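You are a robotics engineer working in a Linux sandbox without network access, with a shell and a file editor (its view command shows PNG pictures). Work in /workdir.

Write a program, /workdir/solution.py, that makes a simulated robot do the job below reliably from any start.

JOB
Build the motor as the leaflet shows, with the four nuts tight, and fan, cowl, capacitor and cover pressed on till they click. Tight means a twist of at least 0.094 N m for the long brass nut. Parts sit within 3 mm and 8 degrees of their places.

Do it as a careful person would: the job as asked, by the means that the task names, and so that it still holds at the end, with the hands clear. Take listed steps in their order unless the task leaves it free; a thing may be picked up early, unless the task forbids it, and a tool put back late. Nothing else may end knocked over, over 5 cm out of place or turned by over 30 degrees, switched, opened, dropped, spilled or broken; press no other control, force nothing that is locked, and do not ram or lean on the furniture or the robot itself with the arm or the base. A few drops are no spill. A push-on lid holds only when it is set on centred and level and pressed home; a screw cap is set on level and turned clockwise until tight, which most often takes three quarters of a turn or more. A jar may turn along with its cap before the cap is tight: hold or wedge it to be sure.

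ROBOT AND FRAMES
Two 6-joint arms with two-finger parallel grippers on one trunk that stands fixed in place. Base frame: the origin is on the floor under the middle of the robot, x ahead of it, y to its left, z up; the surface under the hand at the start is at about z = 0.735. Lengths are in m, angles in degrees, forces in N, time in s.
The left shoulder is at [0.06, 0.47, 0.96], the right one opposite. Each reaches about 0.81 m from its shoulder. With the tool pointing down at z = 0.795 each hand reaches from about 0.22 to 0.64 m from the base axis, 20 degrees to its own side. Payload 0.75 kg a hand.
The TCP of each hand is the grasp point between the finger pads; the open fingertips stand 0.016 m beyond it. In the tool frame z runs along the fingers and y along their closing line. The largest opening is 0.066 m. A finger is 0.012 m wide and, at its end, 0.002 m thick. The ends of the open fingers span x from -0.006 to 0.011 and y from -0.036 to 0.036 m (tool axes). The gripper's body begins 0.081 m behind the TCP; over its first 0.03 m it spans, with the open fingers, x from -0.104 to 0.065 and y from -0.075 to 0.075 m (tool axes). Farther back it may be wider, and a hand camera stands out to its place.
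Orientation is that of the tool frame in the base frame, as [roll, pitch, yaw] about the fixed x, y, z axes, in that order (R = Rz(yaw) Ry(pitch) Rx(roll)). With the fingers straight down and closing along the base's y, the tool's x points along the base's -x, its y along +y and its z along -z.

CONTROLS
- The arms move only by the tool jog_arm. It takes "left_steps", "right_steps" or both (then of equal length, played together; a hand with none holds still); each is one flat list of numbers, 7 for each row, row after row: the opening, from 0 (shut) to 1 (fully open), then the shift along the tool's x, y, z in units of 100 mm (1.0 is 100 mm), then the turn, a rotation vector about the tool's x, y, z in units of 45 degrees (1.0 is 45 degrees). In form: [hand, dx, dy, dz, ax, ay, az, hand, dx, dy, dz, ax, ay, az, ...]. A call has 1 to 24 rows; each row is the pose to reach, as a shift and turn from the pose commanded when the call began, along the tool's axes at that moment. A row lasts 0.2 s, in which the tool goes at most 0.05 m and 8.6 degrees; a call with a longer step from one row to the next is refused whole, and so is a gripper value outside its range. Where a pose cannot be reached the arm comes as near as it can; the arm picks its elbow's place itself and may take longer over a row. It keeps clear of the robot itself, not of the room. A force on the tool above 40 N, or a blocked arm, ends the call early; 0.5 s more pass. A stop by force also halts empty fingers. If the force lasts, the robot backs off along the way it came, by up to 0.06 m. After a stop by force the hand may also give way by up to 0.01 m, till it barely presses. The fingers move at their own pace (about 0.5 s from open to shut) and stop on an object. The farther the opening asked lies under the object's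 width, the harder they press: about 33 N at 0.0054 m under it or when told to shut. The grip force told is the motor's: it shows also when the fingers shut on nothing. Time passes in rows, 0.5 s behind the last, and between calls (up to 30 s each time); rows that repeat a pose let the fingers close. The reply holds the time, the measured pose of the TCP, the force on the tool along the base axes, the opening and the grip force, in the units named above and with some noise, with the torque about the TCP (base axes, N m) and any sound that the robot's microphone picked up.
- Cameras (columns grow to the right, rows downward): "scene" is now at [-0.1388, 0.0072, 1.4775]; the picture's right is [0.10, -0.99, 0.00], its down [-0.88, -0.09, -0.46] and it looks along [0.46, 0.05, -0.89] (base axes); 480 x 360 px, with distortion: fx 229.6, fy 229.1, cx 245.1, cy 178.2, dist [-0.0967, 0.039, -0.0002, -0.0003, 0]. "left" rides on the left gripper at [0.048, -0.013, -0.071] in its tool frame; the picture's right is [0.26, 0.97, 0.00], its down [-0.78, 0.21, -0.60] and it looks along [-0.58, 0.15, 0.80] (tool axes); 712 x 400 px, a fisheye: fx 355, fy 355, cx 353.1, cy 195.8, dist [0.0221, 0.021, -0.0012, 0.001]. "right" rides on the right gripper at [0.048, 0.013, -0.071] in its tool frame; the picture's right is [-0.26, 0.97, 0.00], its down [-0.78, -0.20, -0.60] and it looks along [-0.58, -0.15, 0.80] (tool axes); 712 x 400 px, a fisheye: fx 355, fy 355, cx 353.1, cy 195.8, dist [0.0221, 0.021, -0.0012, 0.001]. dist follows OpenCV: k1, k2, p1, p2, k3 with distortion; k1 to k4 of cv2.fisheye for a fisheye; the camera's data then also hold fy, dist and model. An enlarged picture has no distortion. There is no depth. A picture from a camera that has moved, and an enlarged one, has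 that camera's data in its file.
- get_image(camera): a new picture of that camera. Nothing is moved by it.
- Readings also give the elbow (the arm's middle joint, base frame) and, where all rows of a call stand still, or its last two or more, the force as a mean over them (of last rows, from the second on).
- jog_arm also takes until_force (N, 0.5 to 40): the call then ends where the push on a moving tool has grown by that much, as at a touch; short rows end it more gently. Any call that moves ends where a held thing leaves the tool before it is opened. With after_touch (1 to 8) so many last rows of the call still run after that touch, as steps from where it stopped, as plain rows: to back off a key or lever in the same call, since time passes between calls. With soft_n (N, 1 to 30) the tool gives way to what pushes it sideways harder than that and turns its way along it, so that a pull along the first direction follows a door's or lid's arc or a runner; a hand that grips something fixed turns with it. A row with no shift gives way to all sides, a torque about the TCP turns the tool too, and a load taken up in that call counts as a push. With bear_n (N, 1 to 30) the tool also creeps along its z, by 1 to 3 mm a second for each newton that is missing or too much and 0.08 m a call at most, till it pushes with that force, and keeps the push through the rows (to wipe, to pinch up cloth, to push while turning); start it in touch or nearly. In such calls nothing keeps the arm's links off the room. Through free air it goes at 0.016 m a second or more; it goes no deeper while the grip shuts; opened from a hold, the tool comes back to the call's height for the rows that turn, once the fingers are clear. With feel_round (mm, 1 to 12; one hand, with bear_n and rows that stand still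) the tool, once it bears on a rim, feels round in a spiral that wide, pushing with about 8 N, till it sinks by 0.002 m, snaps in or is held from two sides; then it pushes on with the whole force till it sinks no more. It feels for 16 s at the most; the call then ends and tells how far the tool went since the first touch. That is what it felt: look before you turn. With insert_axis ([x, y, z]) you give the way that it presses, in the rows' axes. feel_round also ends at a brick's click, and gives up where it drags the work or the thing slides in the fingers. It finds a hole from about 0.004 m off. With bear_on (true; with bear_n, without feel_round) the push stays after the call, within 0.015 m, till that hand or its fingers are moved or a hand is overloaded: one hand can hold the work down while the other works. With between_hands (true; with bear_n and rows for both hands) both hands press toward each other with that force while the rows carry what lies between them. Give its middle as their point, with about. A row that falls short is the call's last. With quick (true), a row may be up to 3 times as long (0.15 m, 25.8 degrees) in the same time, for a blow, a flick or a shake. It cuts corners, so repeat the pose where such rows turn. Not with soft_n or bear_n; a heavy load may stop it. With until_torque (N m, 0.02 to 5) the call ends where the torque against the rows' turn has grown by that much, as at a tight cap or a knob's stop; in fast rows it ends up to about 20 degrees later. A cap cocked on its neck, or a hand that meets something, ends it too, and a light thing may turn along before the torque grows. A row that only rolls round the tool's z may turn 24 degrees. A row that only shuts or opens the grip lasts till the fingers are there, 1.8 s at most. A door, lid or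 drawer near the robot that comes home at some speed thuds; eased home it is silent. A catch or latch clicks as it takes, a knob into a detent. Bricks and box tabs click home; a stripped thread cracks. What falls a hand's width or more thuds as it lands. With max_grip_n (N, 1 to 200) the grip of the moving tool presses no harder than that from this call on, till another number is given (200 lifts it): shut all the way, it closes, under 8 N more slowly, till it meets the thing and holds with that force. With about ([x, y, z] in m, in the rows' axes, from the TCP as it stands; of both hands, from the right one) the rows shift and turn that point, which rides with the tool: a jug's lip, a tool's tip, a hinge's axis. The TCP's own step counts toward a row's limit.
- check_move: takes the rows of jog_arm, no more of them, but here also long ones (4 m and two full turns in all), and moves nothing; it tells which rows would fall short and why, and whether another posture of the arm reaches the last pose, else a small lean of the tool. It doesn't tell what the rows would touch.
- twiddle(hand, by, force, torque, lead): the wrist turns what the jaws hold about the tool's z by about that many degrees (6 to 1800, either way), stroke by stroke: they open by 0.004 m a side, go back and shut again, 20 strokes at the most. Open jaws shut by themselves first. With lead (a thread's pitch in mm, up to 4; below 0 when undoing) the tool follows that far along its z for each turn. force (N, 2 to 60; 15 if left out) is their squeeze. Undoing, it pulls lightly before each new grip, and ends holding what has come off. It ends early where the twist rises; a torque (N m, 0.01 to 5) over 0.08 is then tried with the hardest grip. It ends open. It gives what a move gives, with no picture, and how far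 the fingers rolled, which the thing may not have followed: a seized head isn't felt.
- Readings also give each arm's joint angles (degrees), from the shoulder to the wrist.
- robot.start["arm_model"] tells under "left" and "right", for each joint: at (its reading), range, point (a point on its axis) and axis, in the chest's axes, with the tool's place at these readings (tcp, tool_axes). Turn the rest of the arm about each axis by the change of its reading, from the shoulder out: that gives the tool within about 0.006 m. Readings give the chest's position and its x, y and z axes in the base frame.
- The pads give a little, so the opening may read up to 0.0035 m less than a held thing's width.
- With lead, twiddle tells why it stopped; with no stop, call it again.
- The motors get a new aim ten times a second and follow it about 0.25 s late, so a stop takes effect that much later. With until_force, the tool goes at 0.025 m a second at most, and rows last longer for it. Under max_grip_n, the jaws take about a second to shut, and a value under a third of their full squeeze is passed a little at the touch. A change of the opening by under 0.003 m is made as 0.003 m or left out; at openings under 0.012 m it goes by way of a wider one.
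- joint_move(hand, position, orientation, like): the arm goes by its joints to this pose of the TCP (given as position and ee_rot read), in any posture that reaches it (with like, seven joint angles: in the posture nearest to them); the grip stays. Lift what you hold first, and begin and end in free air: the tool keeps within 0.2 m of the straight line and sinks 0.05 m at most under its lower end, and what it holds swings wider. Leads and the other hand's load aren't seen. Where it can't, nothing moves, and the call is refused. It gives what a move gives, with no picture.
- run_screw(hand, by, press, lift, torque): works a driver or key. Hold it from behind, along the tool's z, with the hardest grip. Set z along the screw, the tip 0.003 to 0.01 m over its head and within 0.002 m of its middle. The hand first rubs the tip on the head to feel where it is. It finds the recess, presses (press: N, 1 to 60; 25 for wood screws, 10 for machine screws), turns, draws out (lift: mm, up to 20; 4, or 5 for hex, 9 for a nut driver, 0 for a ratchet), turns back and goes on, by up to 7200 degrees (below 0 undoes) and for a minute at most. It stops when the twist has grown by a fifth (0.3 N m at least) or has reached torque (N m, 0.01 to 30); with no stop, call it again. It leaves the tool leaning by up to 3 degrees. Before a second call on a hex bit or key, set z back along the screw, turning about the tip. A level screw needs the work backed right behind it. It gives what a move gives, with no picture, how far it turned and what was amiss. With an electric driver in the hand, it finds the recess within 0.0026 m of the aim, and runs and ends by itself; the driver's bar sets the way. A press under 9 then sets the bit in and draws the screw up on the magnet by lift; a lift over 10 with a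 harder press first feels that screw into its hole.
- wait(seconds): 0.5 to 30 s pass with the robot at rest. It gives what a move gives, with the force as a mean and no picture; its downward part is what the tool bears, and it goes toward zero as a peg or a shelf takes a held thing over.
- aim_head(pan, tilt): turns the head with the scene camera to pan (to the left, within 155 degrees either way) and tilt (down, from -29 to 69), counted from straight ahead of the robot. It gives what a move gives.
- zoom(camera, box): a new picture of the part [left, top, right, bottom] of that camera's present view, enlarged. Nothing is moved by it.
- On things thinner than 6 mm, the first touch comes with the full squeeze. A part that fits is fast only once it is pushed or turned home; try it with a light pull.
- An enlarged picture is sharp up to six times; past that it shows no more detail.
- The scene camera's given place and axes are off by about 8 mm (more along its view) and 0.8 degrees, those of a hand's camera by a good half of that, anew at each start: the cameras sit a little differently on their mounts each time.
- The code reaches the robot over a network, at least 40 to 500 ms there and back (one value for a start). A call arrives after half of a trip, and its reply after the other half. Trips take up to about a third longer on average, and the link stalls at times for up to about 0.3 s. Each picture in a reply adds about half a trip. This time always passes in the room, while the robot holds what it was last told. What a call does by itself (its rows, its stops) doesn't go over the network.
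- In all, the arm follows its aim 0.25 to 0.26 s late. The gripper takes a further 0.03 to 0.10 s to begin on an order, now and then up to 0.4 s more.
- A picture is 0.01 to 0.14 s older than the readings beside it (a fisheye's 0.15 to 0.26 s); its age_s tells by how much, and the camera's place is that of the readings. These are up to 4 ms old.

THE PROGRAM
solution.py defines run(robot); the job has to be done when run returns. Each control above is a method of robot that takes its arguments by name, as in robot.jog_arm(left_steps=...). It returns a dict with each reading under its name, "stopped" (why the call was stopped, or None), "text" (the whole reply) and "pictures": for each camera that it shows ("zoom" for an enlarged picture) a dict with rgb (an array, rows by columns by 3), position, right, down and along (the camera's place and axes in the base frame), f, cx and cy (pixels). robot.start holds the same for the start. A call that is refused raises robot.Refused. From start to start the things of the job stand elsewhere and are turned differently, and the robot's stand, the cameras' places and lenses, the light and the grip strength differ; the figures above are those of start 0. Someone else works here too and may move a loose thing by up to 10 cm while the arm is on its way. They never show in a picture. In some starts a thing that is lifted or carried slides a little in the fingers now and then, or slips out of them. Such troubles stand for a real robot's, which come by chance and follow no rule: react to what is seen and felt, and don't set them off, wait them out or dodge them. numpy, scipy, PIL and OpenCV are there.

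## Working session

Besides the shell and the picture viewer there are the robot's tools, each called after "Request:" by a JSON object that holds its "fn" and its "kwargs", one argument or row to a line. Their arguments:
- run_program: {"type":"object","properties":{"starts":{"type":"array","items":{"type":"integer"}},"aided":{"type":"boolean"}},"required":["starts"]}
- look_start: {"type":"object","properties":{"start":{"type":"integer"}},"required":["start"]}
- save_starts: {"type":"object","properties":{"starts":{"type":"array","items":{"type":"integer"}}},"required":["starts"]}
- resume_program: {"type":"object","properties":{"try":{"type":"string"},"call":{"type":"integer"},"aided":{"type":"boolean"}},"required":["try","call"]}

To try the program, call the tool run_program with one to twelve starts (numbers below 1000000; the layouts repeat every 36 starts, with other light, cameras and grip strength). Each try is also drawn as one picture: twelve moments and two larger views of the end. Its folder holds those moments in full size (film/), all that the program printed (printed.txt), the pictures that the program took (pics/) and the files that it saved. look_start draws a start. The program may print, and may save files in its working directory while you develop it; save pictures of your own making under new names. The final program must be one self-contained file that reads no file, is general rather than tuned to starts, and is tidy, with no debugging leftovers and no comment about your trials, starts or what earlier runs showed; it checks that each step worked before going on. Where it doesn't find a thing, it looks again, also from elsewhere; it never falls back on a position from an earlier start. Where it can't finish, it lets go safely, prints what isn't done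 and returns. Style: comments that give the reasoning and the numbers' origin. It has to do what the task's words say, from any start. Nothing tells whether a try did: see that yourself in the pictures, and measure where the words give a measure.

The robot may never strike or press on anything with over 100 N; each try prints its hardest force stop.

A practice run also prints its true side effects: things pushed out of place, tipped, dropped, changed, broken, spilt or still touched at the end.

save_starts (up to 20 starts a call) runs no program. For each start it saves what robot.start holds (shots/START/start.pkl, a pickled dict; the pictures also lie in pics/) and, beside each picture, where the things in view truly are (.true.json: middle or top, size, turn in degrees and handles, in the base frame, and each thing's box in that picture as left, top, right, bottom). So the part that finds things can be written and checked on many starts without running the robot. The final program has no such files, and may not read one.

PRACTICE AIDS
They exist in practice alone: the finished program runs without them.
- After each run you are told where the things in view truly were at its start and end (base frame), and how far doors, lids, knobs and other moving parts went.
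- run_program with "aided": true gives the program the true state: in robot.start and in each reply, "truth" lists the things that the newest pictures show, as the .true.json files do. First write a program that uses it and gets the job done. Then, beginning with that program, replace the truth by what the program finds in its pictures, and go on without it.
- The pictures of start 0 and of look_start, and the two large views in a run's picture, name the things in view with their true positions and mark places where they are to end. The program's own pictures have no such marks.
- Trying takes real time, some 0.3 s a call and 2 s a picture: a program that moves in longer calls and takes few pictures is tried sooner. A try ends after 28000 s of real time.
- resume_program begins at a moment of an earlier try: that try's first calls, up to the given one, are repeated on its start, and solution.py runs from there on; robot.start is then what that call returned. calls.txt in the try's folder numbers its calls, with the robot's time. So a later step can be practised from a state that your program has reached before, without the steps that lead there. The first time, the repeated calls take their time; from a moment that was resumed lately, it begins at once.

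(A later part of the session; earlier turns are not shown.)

```bash
cd /workdir; ls; wc -l src/*.py; cat build.py; cat devlog.py; cat ed.py
```

```text
an1.py
an10.py
an11.py
an2.py
an3.py
an4.py
an5.py
an6.py
an7.py
an8.py
an9.py
ba0.py
ba1.py
base1.py
build.py
ci.py
dev.py
devlog.py
ed.py
ef.py
exp1.py
exp10.py
exp2.py
exp3.py
exp4.py
exp5.py
exp6.py
exp7.py
exp8.py
exp9.py
fing.py
kerr.py
kfit.py
kfit2.py
kin.py
lib0.py
mont.py
parts1.py
pics
plant.py
plant2.py
plant3.py
pr.sh
prof.py
runs
sagfit.py
setup0.py
shots
showv.py
solution.py
src
src_v1
src_v2
src_v3
st2.py
start0
stiff.py
surv.py
tmp
  126 src/m1_geom.py
  291 src/m2_vision.py
  180 src/m3_shapes.py
  281 src/m4_arm.py
  533 src/m5_plan.py
  164 src/m6_find.py
   41 src/m7_setup.py
  204 src/m8_handle.py
 1820 total
"""python3 build.py [exp.py ...] [RUN:checkpoint]: concatenates src modules (+ dev logging, an experiment, a saved state) into solution.py"""
import glob,sys,pickle,re
t='\n\n\n'.join(open(f).read().strip('\n') for f in sorted(glob.glob('/workdir/src/m[0-9]_*.py')))+'\n'
if len(sys.argv)>1:
    t+='\n\n'+open('/workdir/devlog.py').read()+'\nSTATE=None\n'
    for f in sys.argv[1:]:
        if ':' in f:
            run,name=f.split(':'); d=glob.glob(f'/workdir/runs/{run}*')[-1]; log,notes=pickle.load(open(d+'/log.pkl','rb'))
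            i,_,k=[n for n in notes if n[1]=='checkpoint' and n[2]['name']==name][-1]
            L=[l for l in open(d+'/calls.txt') if re.match(r'\s*\d',l)]; off=len(L)-(len(log)-1)
            print(d.split('/')[-1],'log index',i,'time',log[i][2]['time_s'],'->',L[i+off-1][:100].strip())
            t+=f"\nSTATE={k['state']!r}\n"
        elif '=' in f: t+='\n'+f+'\n'
        else: t+='\n\n'+open(f).read()
open('/workdir/solution.py','w').write(t); compile(t,'s','exec'); print(len(t.split('\n')),'lines')
import pickle, time, traceback, os, base64, zlib
np.set_printoptions(precision=2, suppress=True, linewidth=200)
def d6(d): return f"{d[:3]*1000} {np.degrees(d[3:])}"
class Log:
    def __init__(s, robot): s.r=robot; s.log=[('start',{},robot.start)]; s.start=robot.start; s.Refused=robot.Refused; s.notes=[]; s.truth={}
    def __getattr__(s, n):
        def f(**k):
            t0=time.time(); rep=getattr(s.r,n)(**k); keep=dict(rep); keep['real']=time.time()-t0
            if rep.get('pictures'): keep['pictures']={c:{a:b for a,b in p.items() if a!='rgb'} for c,p in rep['pictures'].items()}
            s.log.append((n,k,keep)); return rep
        return f
    def note(s, tag, **k): s.notes.append((len(s.log)-1,tag,k))
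    def save(s): pickle.dump((s.log,s.notes),open('log.pkl','wb'))
def _globals_by_id(): return {id(v):k for k,v in globals().items() if isinstance(v,(Kind,Shape,Goal,type)) or callable(v)}
def freeze(obj):
    import io; names=_globals_by_id()
    class P(pickle.Pickler):
        def persistent_id(s,o):
            if isinstance(o,Log): return ('robot',)
            if isinstance(o,(Kind,Shape)) and id(o) in names: return ('g',names[id(o)])
            if isinstance(o,type) and o.__module__==Kind.__module__: return ('g',o.__name__)
            if isinstance(o,np.ndarray) and o.ndim==3 and o.size>50000: return ('z',o.shape,str(o.dtype))
            if isinstance(o,dict) and 'truth' in o: return ('d',pickle.dumps({k:v for k,v in o.items() if k not in('truth','pictures')}))
        def reducer_override(s,o):
            if type(o).__module__==Kind.__module__ and not isinstance(o,type): return (object.__new__,(type(o),),o.__dict__)
            return NotImplemented
    b=io.BytesIO(); P(b,2).dump(obj); return base64.b64encode(zlib.compress(b.getvalue())).decode()
def thaw(text,robot):
    import io
    class U(pickle.Unpickler):
        def persistent_load(s,p): return robot if p[0]=='robot' else globals()[p[1]] if p[0]=='g' else np.zeros(p[1],p[2]) if p[0]=='z' else pickle.loads(p[1])
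    return U(io.BytesIO(zlib.decompress(base64.b64decode(text)))).load()
def checkpoint(robot,name,obj):
    robot.wait(seconds=0.5); robot.note('checkpoint',name=name,state=freeze(obj)); robot.save()
def run(robot):
    t0=time.time(); c0=time.process_time(); robot=Log(robot)
    try: main(robot)
    except Exception: print(traceback.format_exc()); say(traceback.format_exc()[-300:])
    robot.save(); say('calls',len(robot.log),'real %.0f cpu %.0f'%(time.time()-t0,time.process_time()-c0))
import builtins
_out=open('out.txt','w')
def print(*a,**k): builtins.print(*a,file=_out,flush=True)
def say(*a): print(*a); builtins.print(*a)
def sub(f,a,b,n=1):
    t=open(f).read(); assert t.count(a)>=1,(f,a); open(f,'w').write(t.replace(a,b) if n==0 else t.replace(a,b,n))
def between(f,a,b,new):
    t=open(f).read(); i=t.index(a); j=t.index(b,i) if b else len(t); open(f,'w').write(t[:i]+new+t[j:])
M1,M2,M3,M4,M5,M6,M7,M8,M9=['/workdir/src/'+x for x in ('m1_geom.py','m2_vision.py','m3_shapes.py','m4_arm.py','m5_plan.py','m6_find.py','m7_setup.py','m8_handle.py','m9_job.py')]
```

```bash
cd /workdir; cat src/m1_geom.py; cat src/m2_vision.py
```

```text
import itertools

import cv2
import numpy as np
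from scipy.spatial.transform import Rotation

MM = 0.001
DEG = np.pi / 180
UP = np.array([0.0, 0.0, 1.0])


# ---------------------------------------------------------------- poses

def rot_x(a):
    c, s = np.cos(a), np.sin(a)
    return np.array([[1, 0, 0], [0, c, -s], [0, s, c]])


def rot_y(a):
    c, s = np.cos(a), np.sin(a)
    return np.array([[c, 0, s], [0, 1, 0], [-s, 0, c]])


def rot_z(a):
    c, s = np.cos(a), np.sin(a)
    return np.array([[c, -s, 0], [s, c, 0], [0, 0, 1]])


def rot(vector):
    return cv2.Rodrigues(np.asarray(vector, float))[0]


def rot_vector(R):
    return Rotation.from_matrix(R).as_rotvec()


def unit(v):
    v = np.asarray(v, float)
    return v / np.maximum(np.linalg.norm(v, axis=-1, keepdims=True), 1e-12)


def wrap(angle, period=2 * np.pi):
    return (angle + period / 2) % period - period / 2


def pose(p=(0, 0, 0), R=None):
    T = np.eye(4)
    T[:3, 3] = p
    if R is not None:
        T[:3, :3] = R
    return T


def inverse(T):
    return pose(-T[:3, :3].T @ T[:3, 3], T[:3, :3].T)


def apply(T, points):
    return np.asarray(points, float) @ T[:3, :3].T + T[:3, 3]


def shifted(T, by):
    return pose(T[:3, 3] + by, T[:3, :3])


def nudged(T, step):
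    """T shifted by step[:3] and turned about its own origin by step[3:], both in the outer axes."""
    return pose(T[:3, 3] + step[:3], rot(step[3:]) @ T[:3, :3])


def difference(A, B):
    """The step that nudges B into A."""
    return np.r_[A[:3, 3] - B[:3, 3], rot_vector(A[:3, :3] @ B[:3, :3].T)]


def blend(A, B, share):
    return nudged(A, share * difference(B, A))


def tilt_of(T):
    return np.arccos(np.clip(T[2, 2], -1, 1))


def yaw_of(T):
    return np.arctan2(T[1, 0] - T[0, 1], T[0, 0] + T[1, 1])


def tool_axes(heading, lean, over=False):
    """The tool leaning from straight down toward `heading`, its closing line level.

    With `over` it is rolled by half a turn, so that the hand camera looks from above.
    """
    return rot_z(heading) @ rot_y(np.pi - lean) @ rot_z(np.pi * over)


# ---------------------------------------------------------------- the arm's kinematics
# Lengths as robot.start["arm_model"] gives them. The upper arm has a sideways offset, hence CRANK.

UPPER_ARM, FOREARM, WRIST_TO_TCP, CRANK = 0.30585, 0.300, 0.1997, 11.227 * DEG
SHOULDER = {"left": np.array([0.06, 0.47, 0.96]), "right": np.array([0.06, -0.47, 0.96])}


def forward(side, q):
    upper, fore = q[1] + CRANK, q[1] + q[2]
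    wrist = SHOULDER[side] + rot_z(q[0]) @ [UPPER_ARM * np.sin(upper) + FOREARM * np.sin(fore), 0,
                                            UPPER_ARM * np.cos(upper) + FOREARM * np.cos(fore)]
    R = rot_z(q[0]) @ rot_y(fore) @ rot_z(q[3]) @ rot_y(q[4]) @ rot_z(q[5])
    return pose(wrist + WRIST_TO_TCP * R[:, 2], R)


def joints_for(side, T):
    """The elbow-up joint angles for a tool pose, or None where the arm is too short."""
    w = T[:3, 3] - WRIST_TO_TCP * T[:3, 2] - SHOULDER[side]
    c = (w @ w - UPPER_ARM ** 2 - FOREARM ** 2) / (2 * UPPER_ARM * FOREARM)
    if abs(c) >= 1:
        return None
    bend, waist = np.arccos(c), np.arctan2(w[1], w[0])
    upper = np.arctan2(np.hypot(w[0], w[1]), w[2]) - np.arctan2(FOREARM * np.sin(bend), UPPER_ARM + FOREARM * c)
    M = (rot_z(waist) @ rot_y(upper + bend)).T @ T[:3, :3]
    return np.array([waist, upper - CRANK, bend + CRANK, np.arctan2(M[1, 2], M[0, 2]),
                     np.arccos(np.clip(M[2, 2], -1, 1)), np.arctan2(M[2, 1], -M[2, 0])])


def jacobian(side, q):
    T = forward(side, q)
    return np.column_stack([difference(forward(side, q + d), T) / 1e-5 for d in 1e-5 * np.eye(6)])
# ---------------------------------------------------------------- models of solid things

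class Shape:
    """A rigid thing: the edges that a camera sees on it, and the solids that hide edges and block hands.

    All sizes are given in mm. An edge with a radius is a rounded one or a cylinder's wall: it shows
    where the line of sight grazes it.
    """

    def __init__(self):
        self.edges = np.zeros((0, 7))  # point, tangent, signed radius
        self.tubes, self.hulls = [], []

    def edge(self, points, tangents, radius):
        for r in (radius, -radius) if radius else (0,):
            self.edges = np.vstack([self.edges, np.c_[points * MM, unit(tangents), np.full(len(points), r * MM)]])
        return self

    def line(self, a, b, count=10, radius=0):
        a, b = np.array(a, float), np.array(b, float)
        share = (np.arange(count)[:, None] + 0.75) / (count + 0.5)
        return self.edge(a + share * (b - a), np.tile(b - a, (count, 1)), radius)

    def loop(self, corners, count=10, radius=0):
        for a, b in zip(corners, np.roll(corners, 1, axis=0)):
            self.line(a, b, count, radius)
        return self

    def ring(self, r, z, at=(0, 0), count=40, radius=0):
        a = (np.arange(count) + 0.3) * 2 * np.pi / count
        points = np.c_[at[0] + r * np.cos(a), at[1] + r * np.sin(a), np.full(count, z)]
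        return self.edge(points, np.c_[-np.sin(a), np.cos(a), 0 * a], radius)

    def wall(self, r, low, high, at=(0, 0), count=10):
        return self.line((*at, low), (*at, high), count, r)

    def tube(self, inner, outer, low, high, at=(0, 0)):
        self.tubes.append(np.array([*at, inner, outer, low, high]) * MM)
        return self

    def prism(self, outline, low, high):
        """A convex solid on a counter-clockwise outline."""
        outline = np.array(outline, float)[:, :2] * MM
        along = np.roll(outline, -1, axis=0) - outline
        normal = unit(np.c_[along[:, 1], -along[:, 0]])
        self.hulls.append(np.vstack([np.c_[normal, 0 * normal[:, 0], (normal * outline).sum(1)],
                                     [0, 0, 1, high * MM], [0, 0, -1, -low * MM]]))
        return self

    def rounded_block(self, hx, hy, low, high, radius, at=(0, 0), count=16):
        for z in (low + radius, high - radius):
            self.loop(rectangle(hx - radius, hy - radius, z, at), count, radius)
        self.prism(rectangle(hx - radius, hy - radius, 0, at), low, high)
        return self.prism(rectangle(hx, hy, 0, at), low + radius, high - radius)

    def add(self, other, T):
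        """Take in another shape that stands upright at T."""
        R, p = T[:3, :3], T[:3, 3]
        self.edges = np.vstack([self.edges, np.c_[apply(T, other.edges[:, :3]), other.edges[:, 3:6] @ R.T, other.edges[:, 6]]])
        self.tubes += [np.r_[apply(T, [*tube[:2], 0])[:2], tube[2:4], tube[4:] + p[2]] for tube in other.tubes]
        self.hulls += [np.c_[hull[:, :3] @ R.T, hull[:, 3] + hull[:, :3] @ R.T @ p] for hull in other.hulls]
        return self

    def outline(self, eye):
        """The edges' points and tangents as seen from `eye`, both in the shape's own frame."""
        P, T, r = self.edges[:, :3], self.edges[:, 3:6], self.edges[:, 6:]
        out = eye - P
        out -= (out * T).sum(1, keepdims=True) * T
        far = np.maximum(np.linalg.norm(out, axis=1, keepdims=True), np.abs(r) + 1e-6)
        out /= far
        return P + r * r / far * out + r * np.sqrt(1 - (r / far) ** 2) * np.cross(T, out), T

    def hides(self, P, eye, skin):
        """Which points lie behind the solids, each made thinner by `skin`."""
        D = eye - P
        D = np.where(np.abs(D) < 1e-9, 1e-9, D)
        flat = D[:, 0] ** 2 + D[:, 1] ** 2
        hidden = np.zeros(len(P), bool)
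        for x, y, inner, outer, low, high in self.tubes:
            ox, oy = P[:, 0] - x, P[:, 1] - y
            mid = -(ox * D[:, 0] + oy * D[:, 1]) / flat
            miss = (ox * ox + oy * oy) / flat - mid * mid
            half = np.sqrt(np.maximum((outer - skin) ** 2 / flat - miss, 0))
            t0, t1 = (low + skin - P[:, 2]) / D[:, 2], (high - skin - P[:, 2]) / D[:, 2]
            enter = np.maximum(np.maximum(mid - half, np.minimum(t0, t1)), 0)
            leave = np.minimum(np.minimum(mid + half, np.maximum(t0, t1)), 1)
            bore = np.sqrt(np.maximum((inner + skin) ** 2 / flat - miss, 0)) * (inner > 0)
            hidden |= (enter < leave) & ~((mid - bore <= enter) & (leave <= mid + bore))
        for hull in self.hulls:
            speed = D @ hull[:, :3].T
            t = (hull[:, 3] - skin - P @ hull[:, :3].T) / np.where(np.abs(speed) < 1e-12, 1e-12, speed)
            enter = np.where(speed < 0, t, 0).max(1, initial=0)
            hidden |= enter < np.where(speed >= 0, t, 1).min(1, initial=1)
        return hidden

    def distance(self, P, beyond=np.inf):
        """How far points lie outside the solids (a lower bound near the corners of prisms), up to `beyond`."""
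        gap = np.full(len(P), beyond)
        if not len(P):
            return gap
        least, most = P.min(0), P.max(0)
        for x, y, inner, outer, low, high in self.tubes:
            if (least < np.array([x + outer, y + outer, high]) + beyond).all() and (most > np.array([x - outer, y - outer, low]) - beyond).all():
                r = np.hypot(P[:, 0] - x, P[:, 1] - y)
                dr = np.maximum(r - outer, inner - r) if inner else r - outer
                dz = np.maximum(low - P[:, 2], P[:, 2] - high)
                gap = np.minimum(gap, np.where((dr > 0) & (dz > 0), np.hypot(dr, dz), np.maximum(dr, dz)))
        for hull in self.hulls:
            if (np.minimum(hull[:, :3] * least, hull[:, :3] * most).sum(1) - hull[:, 3]).max() < beyond:
                gap = np.minimum(gap, (hull[:, :3] @ P.T - hull[:, 3:]).max(0))
        return gap


def rectangle(hx, hy, z, at=(0, 0)):
    return [(at[0] + sx * hx, at[1] + sy * hy, z) for sx, sy in ((1, 1), (-1, 1), (-1, -1), (1, -1))]


# ---------------------------------------------------------------- pictures

class View:
    """A picture with its lens, the camera's pose as best known, and what is known to block the sight."""

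    def __init__(self, picture, camera=None, blockers=()):
        self.rgb = picture["rgb"]
        self.focal = np.array([picture["f"], picture.get("fy", picture["f"])])
        self.centre = np.array([picture["cx"], picture["cy"]])
        self.model, self.dist = picture.get("model"), picture.get("dist")
        self.given = pose(picture["position"], Rotation.from_matrix(
            np.array([picture["right"], picture["down"], picture["along"]]).T).as_matrix())
        self.camera = self.given if camera is None else camera
        self.blockers = list(blockers)
        # The square root evens out the grain between dark and bright parts.
        self.tone = np.sqrt(self.rgb.astype(np.float32) + 4)
        self._smooth = {}

    def smooth(self, sigma):
        if sigma not in self._smooth:
            self._smooth[sigma] = cv2.GaussianBlur(self.tone, (0, 0), sigma)
        return self._smooth[sigma]

    def project(self, points):
        X = apply(inverse(self.camera), np.atleast_2d(points))
        if self.model == "fisheye":
            r = np.maximum(np.hypot(X[:, 0], X[:, 1]), 1e-12)
            angle = np.arctan2(r, X[:, 2])
            xy = X[:, :2] * (angle * np.polyval([*self.dist[::-1], 1], angle ** 2) / r)[:, None]
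        else:
            xy = X[:, :2] / np.maximum(X[:, 2:], 1e-4)
            if self.model:  # the head camera's tangential terms are under a tenth of a pixel
                xy = xy * np.polyval([self.dist[1], self.dist[0], 1], (xy ** 2).sum(1))[:, None]
        return xy * self.focal + self.centre

    def rays(self, pixels):
        xy = (np.atleast_2d(pixels) - self.centre) / self.focal
        seen = np.maximum(np.linalg.norm(xy, axis=1), 1e-12)
        r = seen
        if self.model:
            terms = [*self.dist[::-1], 1] if self.model == "fisheye" else [self.dist[1], self.dist[0], 1]
            for _ in range(8):
                r = seen / np.polyval(terms, r * r)
        angle = r if self.model == "fisheye" else np.arctan(r)
        return np.c_[xy * (np.sin(angle) / seen)[:, None], np.cos(angle)] @ self.camera[:3, :3].T

    def on_level(self, pixels, z):
        eye, rays = self.camera[:3, 3], self.rays(pixels)
        return eye + rays * ((z - eye[2]) / np.minimum(rays[:, 2], -1e-3))[:, None]

    def pixels_per_metre(self, point):
        X = apply(inverse(self.camera), point)
        return self.focal[0] / (np.linalg.norm(X) if self.model == "fisheye" else max(X[2], 0.02))

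    def contains(self, pixels, margin=3):
        height, width = self.rgb.shape[:2]
        return ((pixels >= margin) & (pixels <= [width - 1 - margin, height - 1 - margin])).all(-1)

    def blocked(self, points, skin=-1.0 * MM):
        hidden = np.zeros(len(points), bool)
        for shape, T in self.blockers:
            back = inverse(T)
            hidden |= shape.hides(apply(back, points), apply(back, self.camera[:3, 3]), skin)
        return hidden

    def outline(self, shape, T):
        """The visible edge points of a shape at T: in space, in the picture, and the normals there."""
        eye = apply(inverse(T), self.camera[:3, 3])
        P, tangent = shape.outline(eye)
        seen = ~shape.hides(P, eye, 0.1 * MM)
        P, tangent = apply(T, P[seen]), tangent[seen] @ T[:3, :3].T
        uv = self.project(P)
        seen = self.contains(uv) & ~self.blocked(P)
        P, uv = P[seen], uv[seen]
        along = unit(self.project(P + 1e-4 * tangent[seen]) - uv)
        return P, uv, np.c_[along[:, 1], -along[:, 0]]

    def edges_near(self, uv, normal, reach):
        """For each point, the offset along its normal (pixels) and the strength of the likeliest edge."""
        steps = np.arange(-reach - 1.5, reach + 1.6, 0.5)
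        across = np.c_[-normal[:, 1], normal[:, 0]]
        profile = sum(sample(self.smooth(0.9), (uv + k * across)[:, None] + steps[:, None] * normal[:, None])
                      for k in (-1.5, 0, 1.5)) / 3
        slope, steps = np.linalg.norm(profile[:, 2:] - profile[:, :-2], axis=2), steps[1:-1]
        middle = slope[:, 1:-1]
        merit = np.where((middle >= slope[:, :-2]) & (middle > slope[:, 2:]),
                         np.sqrt(middle) * np.exp(-(steps[1:-1] / reach) ** 2), 0)
        i, j = np.arange(len(uv)), merit.argmax(1) + 1
        a, b, c = slope[i, j - 1], slope[i, j], slope[i, j + 1]
        offset = steps[j] + 0.25 * np.clip((a - c) / np.minimum(a - 2 * b + c, -1e-6), -1, 1)
        return offset, b * (merit.max(1) > 0)

    def edge_fit(self, uv, normal, sigma):
        """0 to 1 for each point: is there an edge that runs the expected way?"""
        key = ("slopes", sigma)
        if key not in self._smooth:
            gx, gy = (cv2.Sobel(self.smooth(sigma), cv2.CV_32F, k, 1 - k, scale=sigma / 8) for k in (1, 0))
            xx, xy, yy = (gx * gx).sum(2), (gx * gy).sum(2), (gy * gy).sum(2)
            # Doubled angle, as light-to-dark and dark-to-light count alike; 0.2 is a faint but real edge.
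            self._smooth[key] = np.dstack([xx - yy, 2 * xy]) / (xx + yy + 0.2 ** 2)[..., None]
        doubled = np.stack([normal[..., 0] ** 2 - normal[..., 1] ** 2, 2 * normal[..., 0] * normal[..., 1]], -1)
        agree = (sample(self._smooth[key], uv, cv2.BORDER_CONSTANT) * doubled).sum(-1)
        return np.maximum(agree, 0) ** 2


def sample(image, pixels, border=cv2.BORDER_REPLICATE):
    """Bilinear samples at an array of pixel positions of two or three dimensions."""
    grid = np.asarray(pixels, np.float32)
    out = cv2.remap(image, grid if grid.ndim == 3 else grid[None], None, cv2.INTER_LINEAR, borderMode=border)
    return out if grid.ndim == 3 else out[0]


# ---------------------------------------------------------------- fitting models to pictures

def seek(view, shape, guesses, radius, grain, level=True):
    """Slide each guessed pose over the picture, `radius` metres at most; return the best pose and its score.

    The pose found keeps its height if `level`, else its distance from the camera.
    """
    best = (guesses[0], 0.0)
    for T in guesses:
        P, uv, normal = view.outline(shape, T)
        if len(P) < 12:
            continue
        keep = slice(None, None, 1 + len(P) // 250)
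        middle = P.mean(0)
        scale = view.pixels_per_metre(middle)
        step = float(np.clip(round(grain * scale), 1, 6))
        ticks = np.arange(-int(radius * scale / step), int(radius * scale / step) + 1) * step
        shifts = np.array([s for s in itertools.product(ticks, ticks) if np.hypot(*s) <= radius * scale])
        scores = np.concatenate([view.edge_fit(uv[keep] + part[:, None], normal[keep], step).mean(1)
                                 for part in np.array_split(shifts, 1 + len(shifts) // 4000)])
        if scores.max() > best[1]:
            pixel, eye = view.project(middle) + shifts[scores.argmax()], view.camera[:3, 3]
            there = (view.on_level(pixel, middle[2]) if level
                     else eye + view.rays(pixel) * np.linalg.norm(middle - eye))[0]
            best = (shifted(T, there - middle), scores.max())
    return best


def fit(items, T, spread, reaches, prior=None):
    """Refine a pose on the edges of (view, shape) pairs.

    `spread` gives the standard deviations of shift and turn about `prior` (or T); `reaches` how far
    (metres) edges are sought in each round. Returns the pose and the share of edge points that agree.
    """
    prior = T if prior is None else prior
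    stiff = np.diag(1 / np.square(spread))
    agree = 0.0
    for reach in reaches:
        rows, misses, trust, slack = [], [], [], []
        for view, shape in items:
            P, uv, normal = view.outline(shape, T)
            if len(P) < 6:
                continue
            scale = view.pixels_per_metre(P.mean(0))
            offset, strength = view.edges_near(uv, normal, max(reach * scale, 2.0))
            pull = np.column_stack([((view.project(P + d) - uv) * normal).sum(1) / 1e-4 for d in 1e-4 * np.eye(3)])
            rows.append(np.c_[pull, np.cross(P - T[:3, 3], pull)] / scale)
            misses.append(offset / scale)
            trust.append(np.clip((strength - 0.1) / 0.4, 0, 1))
            slack.append(np.full(len(P), max(reach / 3, 0.6 / scale)))
        if not rows:
            return T, 0.0
        J, miss, trust, slack = (np.concatenate(x) for x in (rows, misses, trust, slack))
        step = np.zeros(6)
        for _ in range(4):
            weight = trust / (1 + ((miss - J @ step) / slack) ** 2) ** 2
            # Neighbouring points share the model's errors: all together count as 40 points good to 0.15 mm.
            weight = weight * min(1, 40 / max(weight.sum(), 1e-9)) / np.maximum(0.15 * MM, slack / 3) ** 2
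            step = np.linalg.solve(J.T * weight @ J + stiff, J.T @ (weight * miss) - stiff @ difference(T, prior))
        T = nudged(T, step)
        agree = np.mean((np.abs(miss - J @ step) < 1.5 * slack) & (trust > 0.2))
    return T, agree
```

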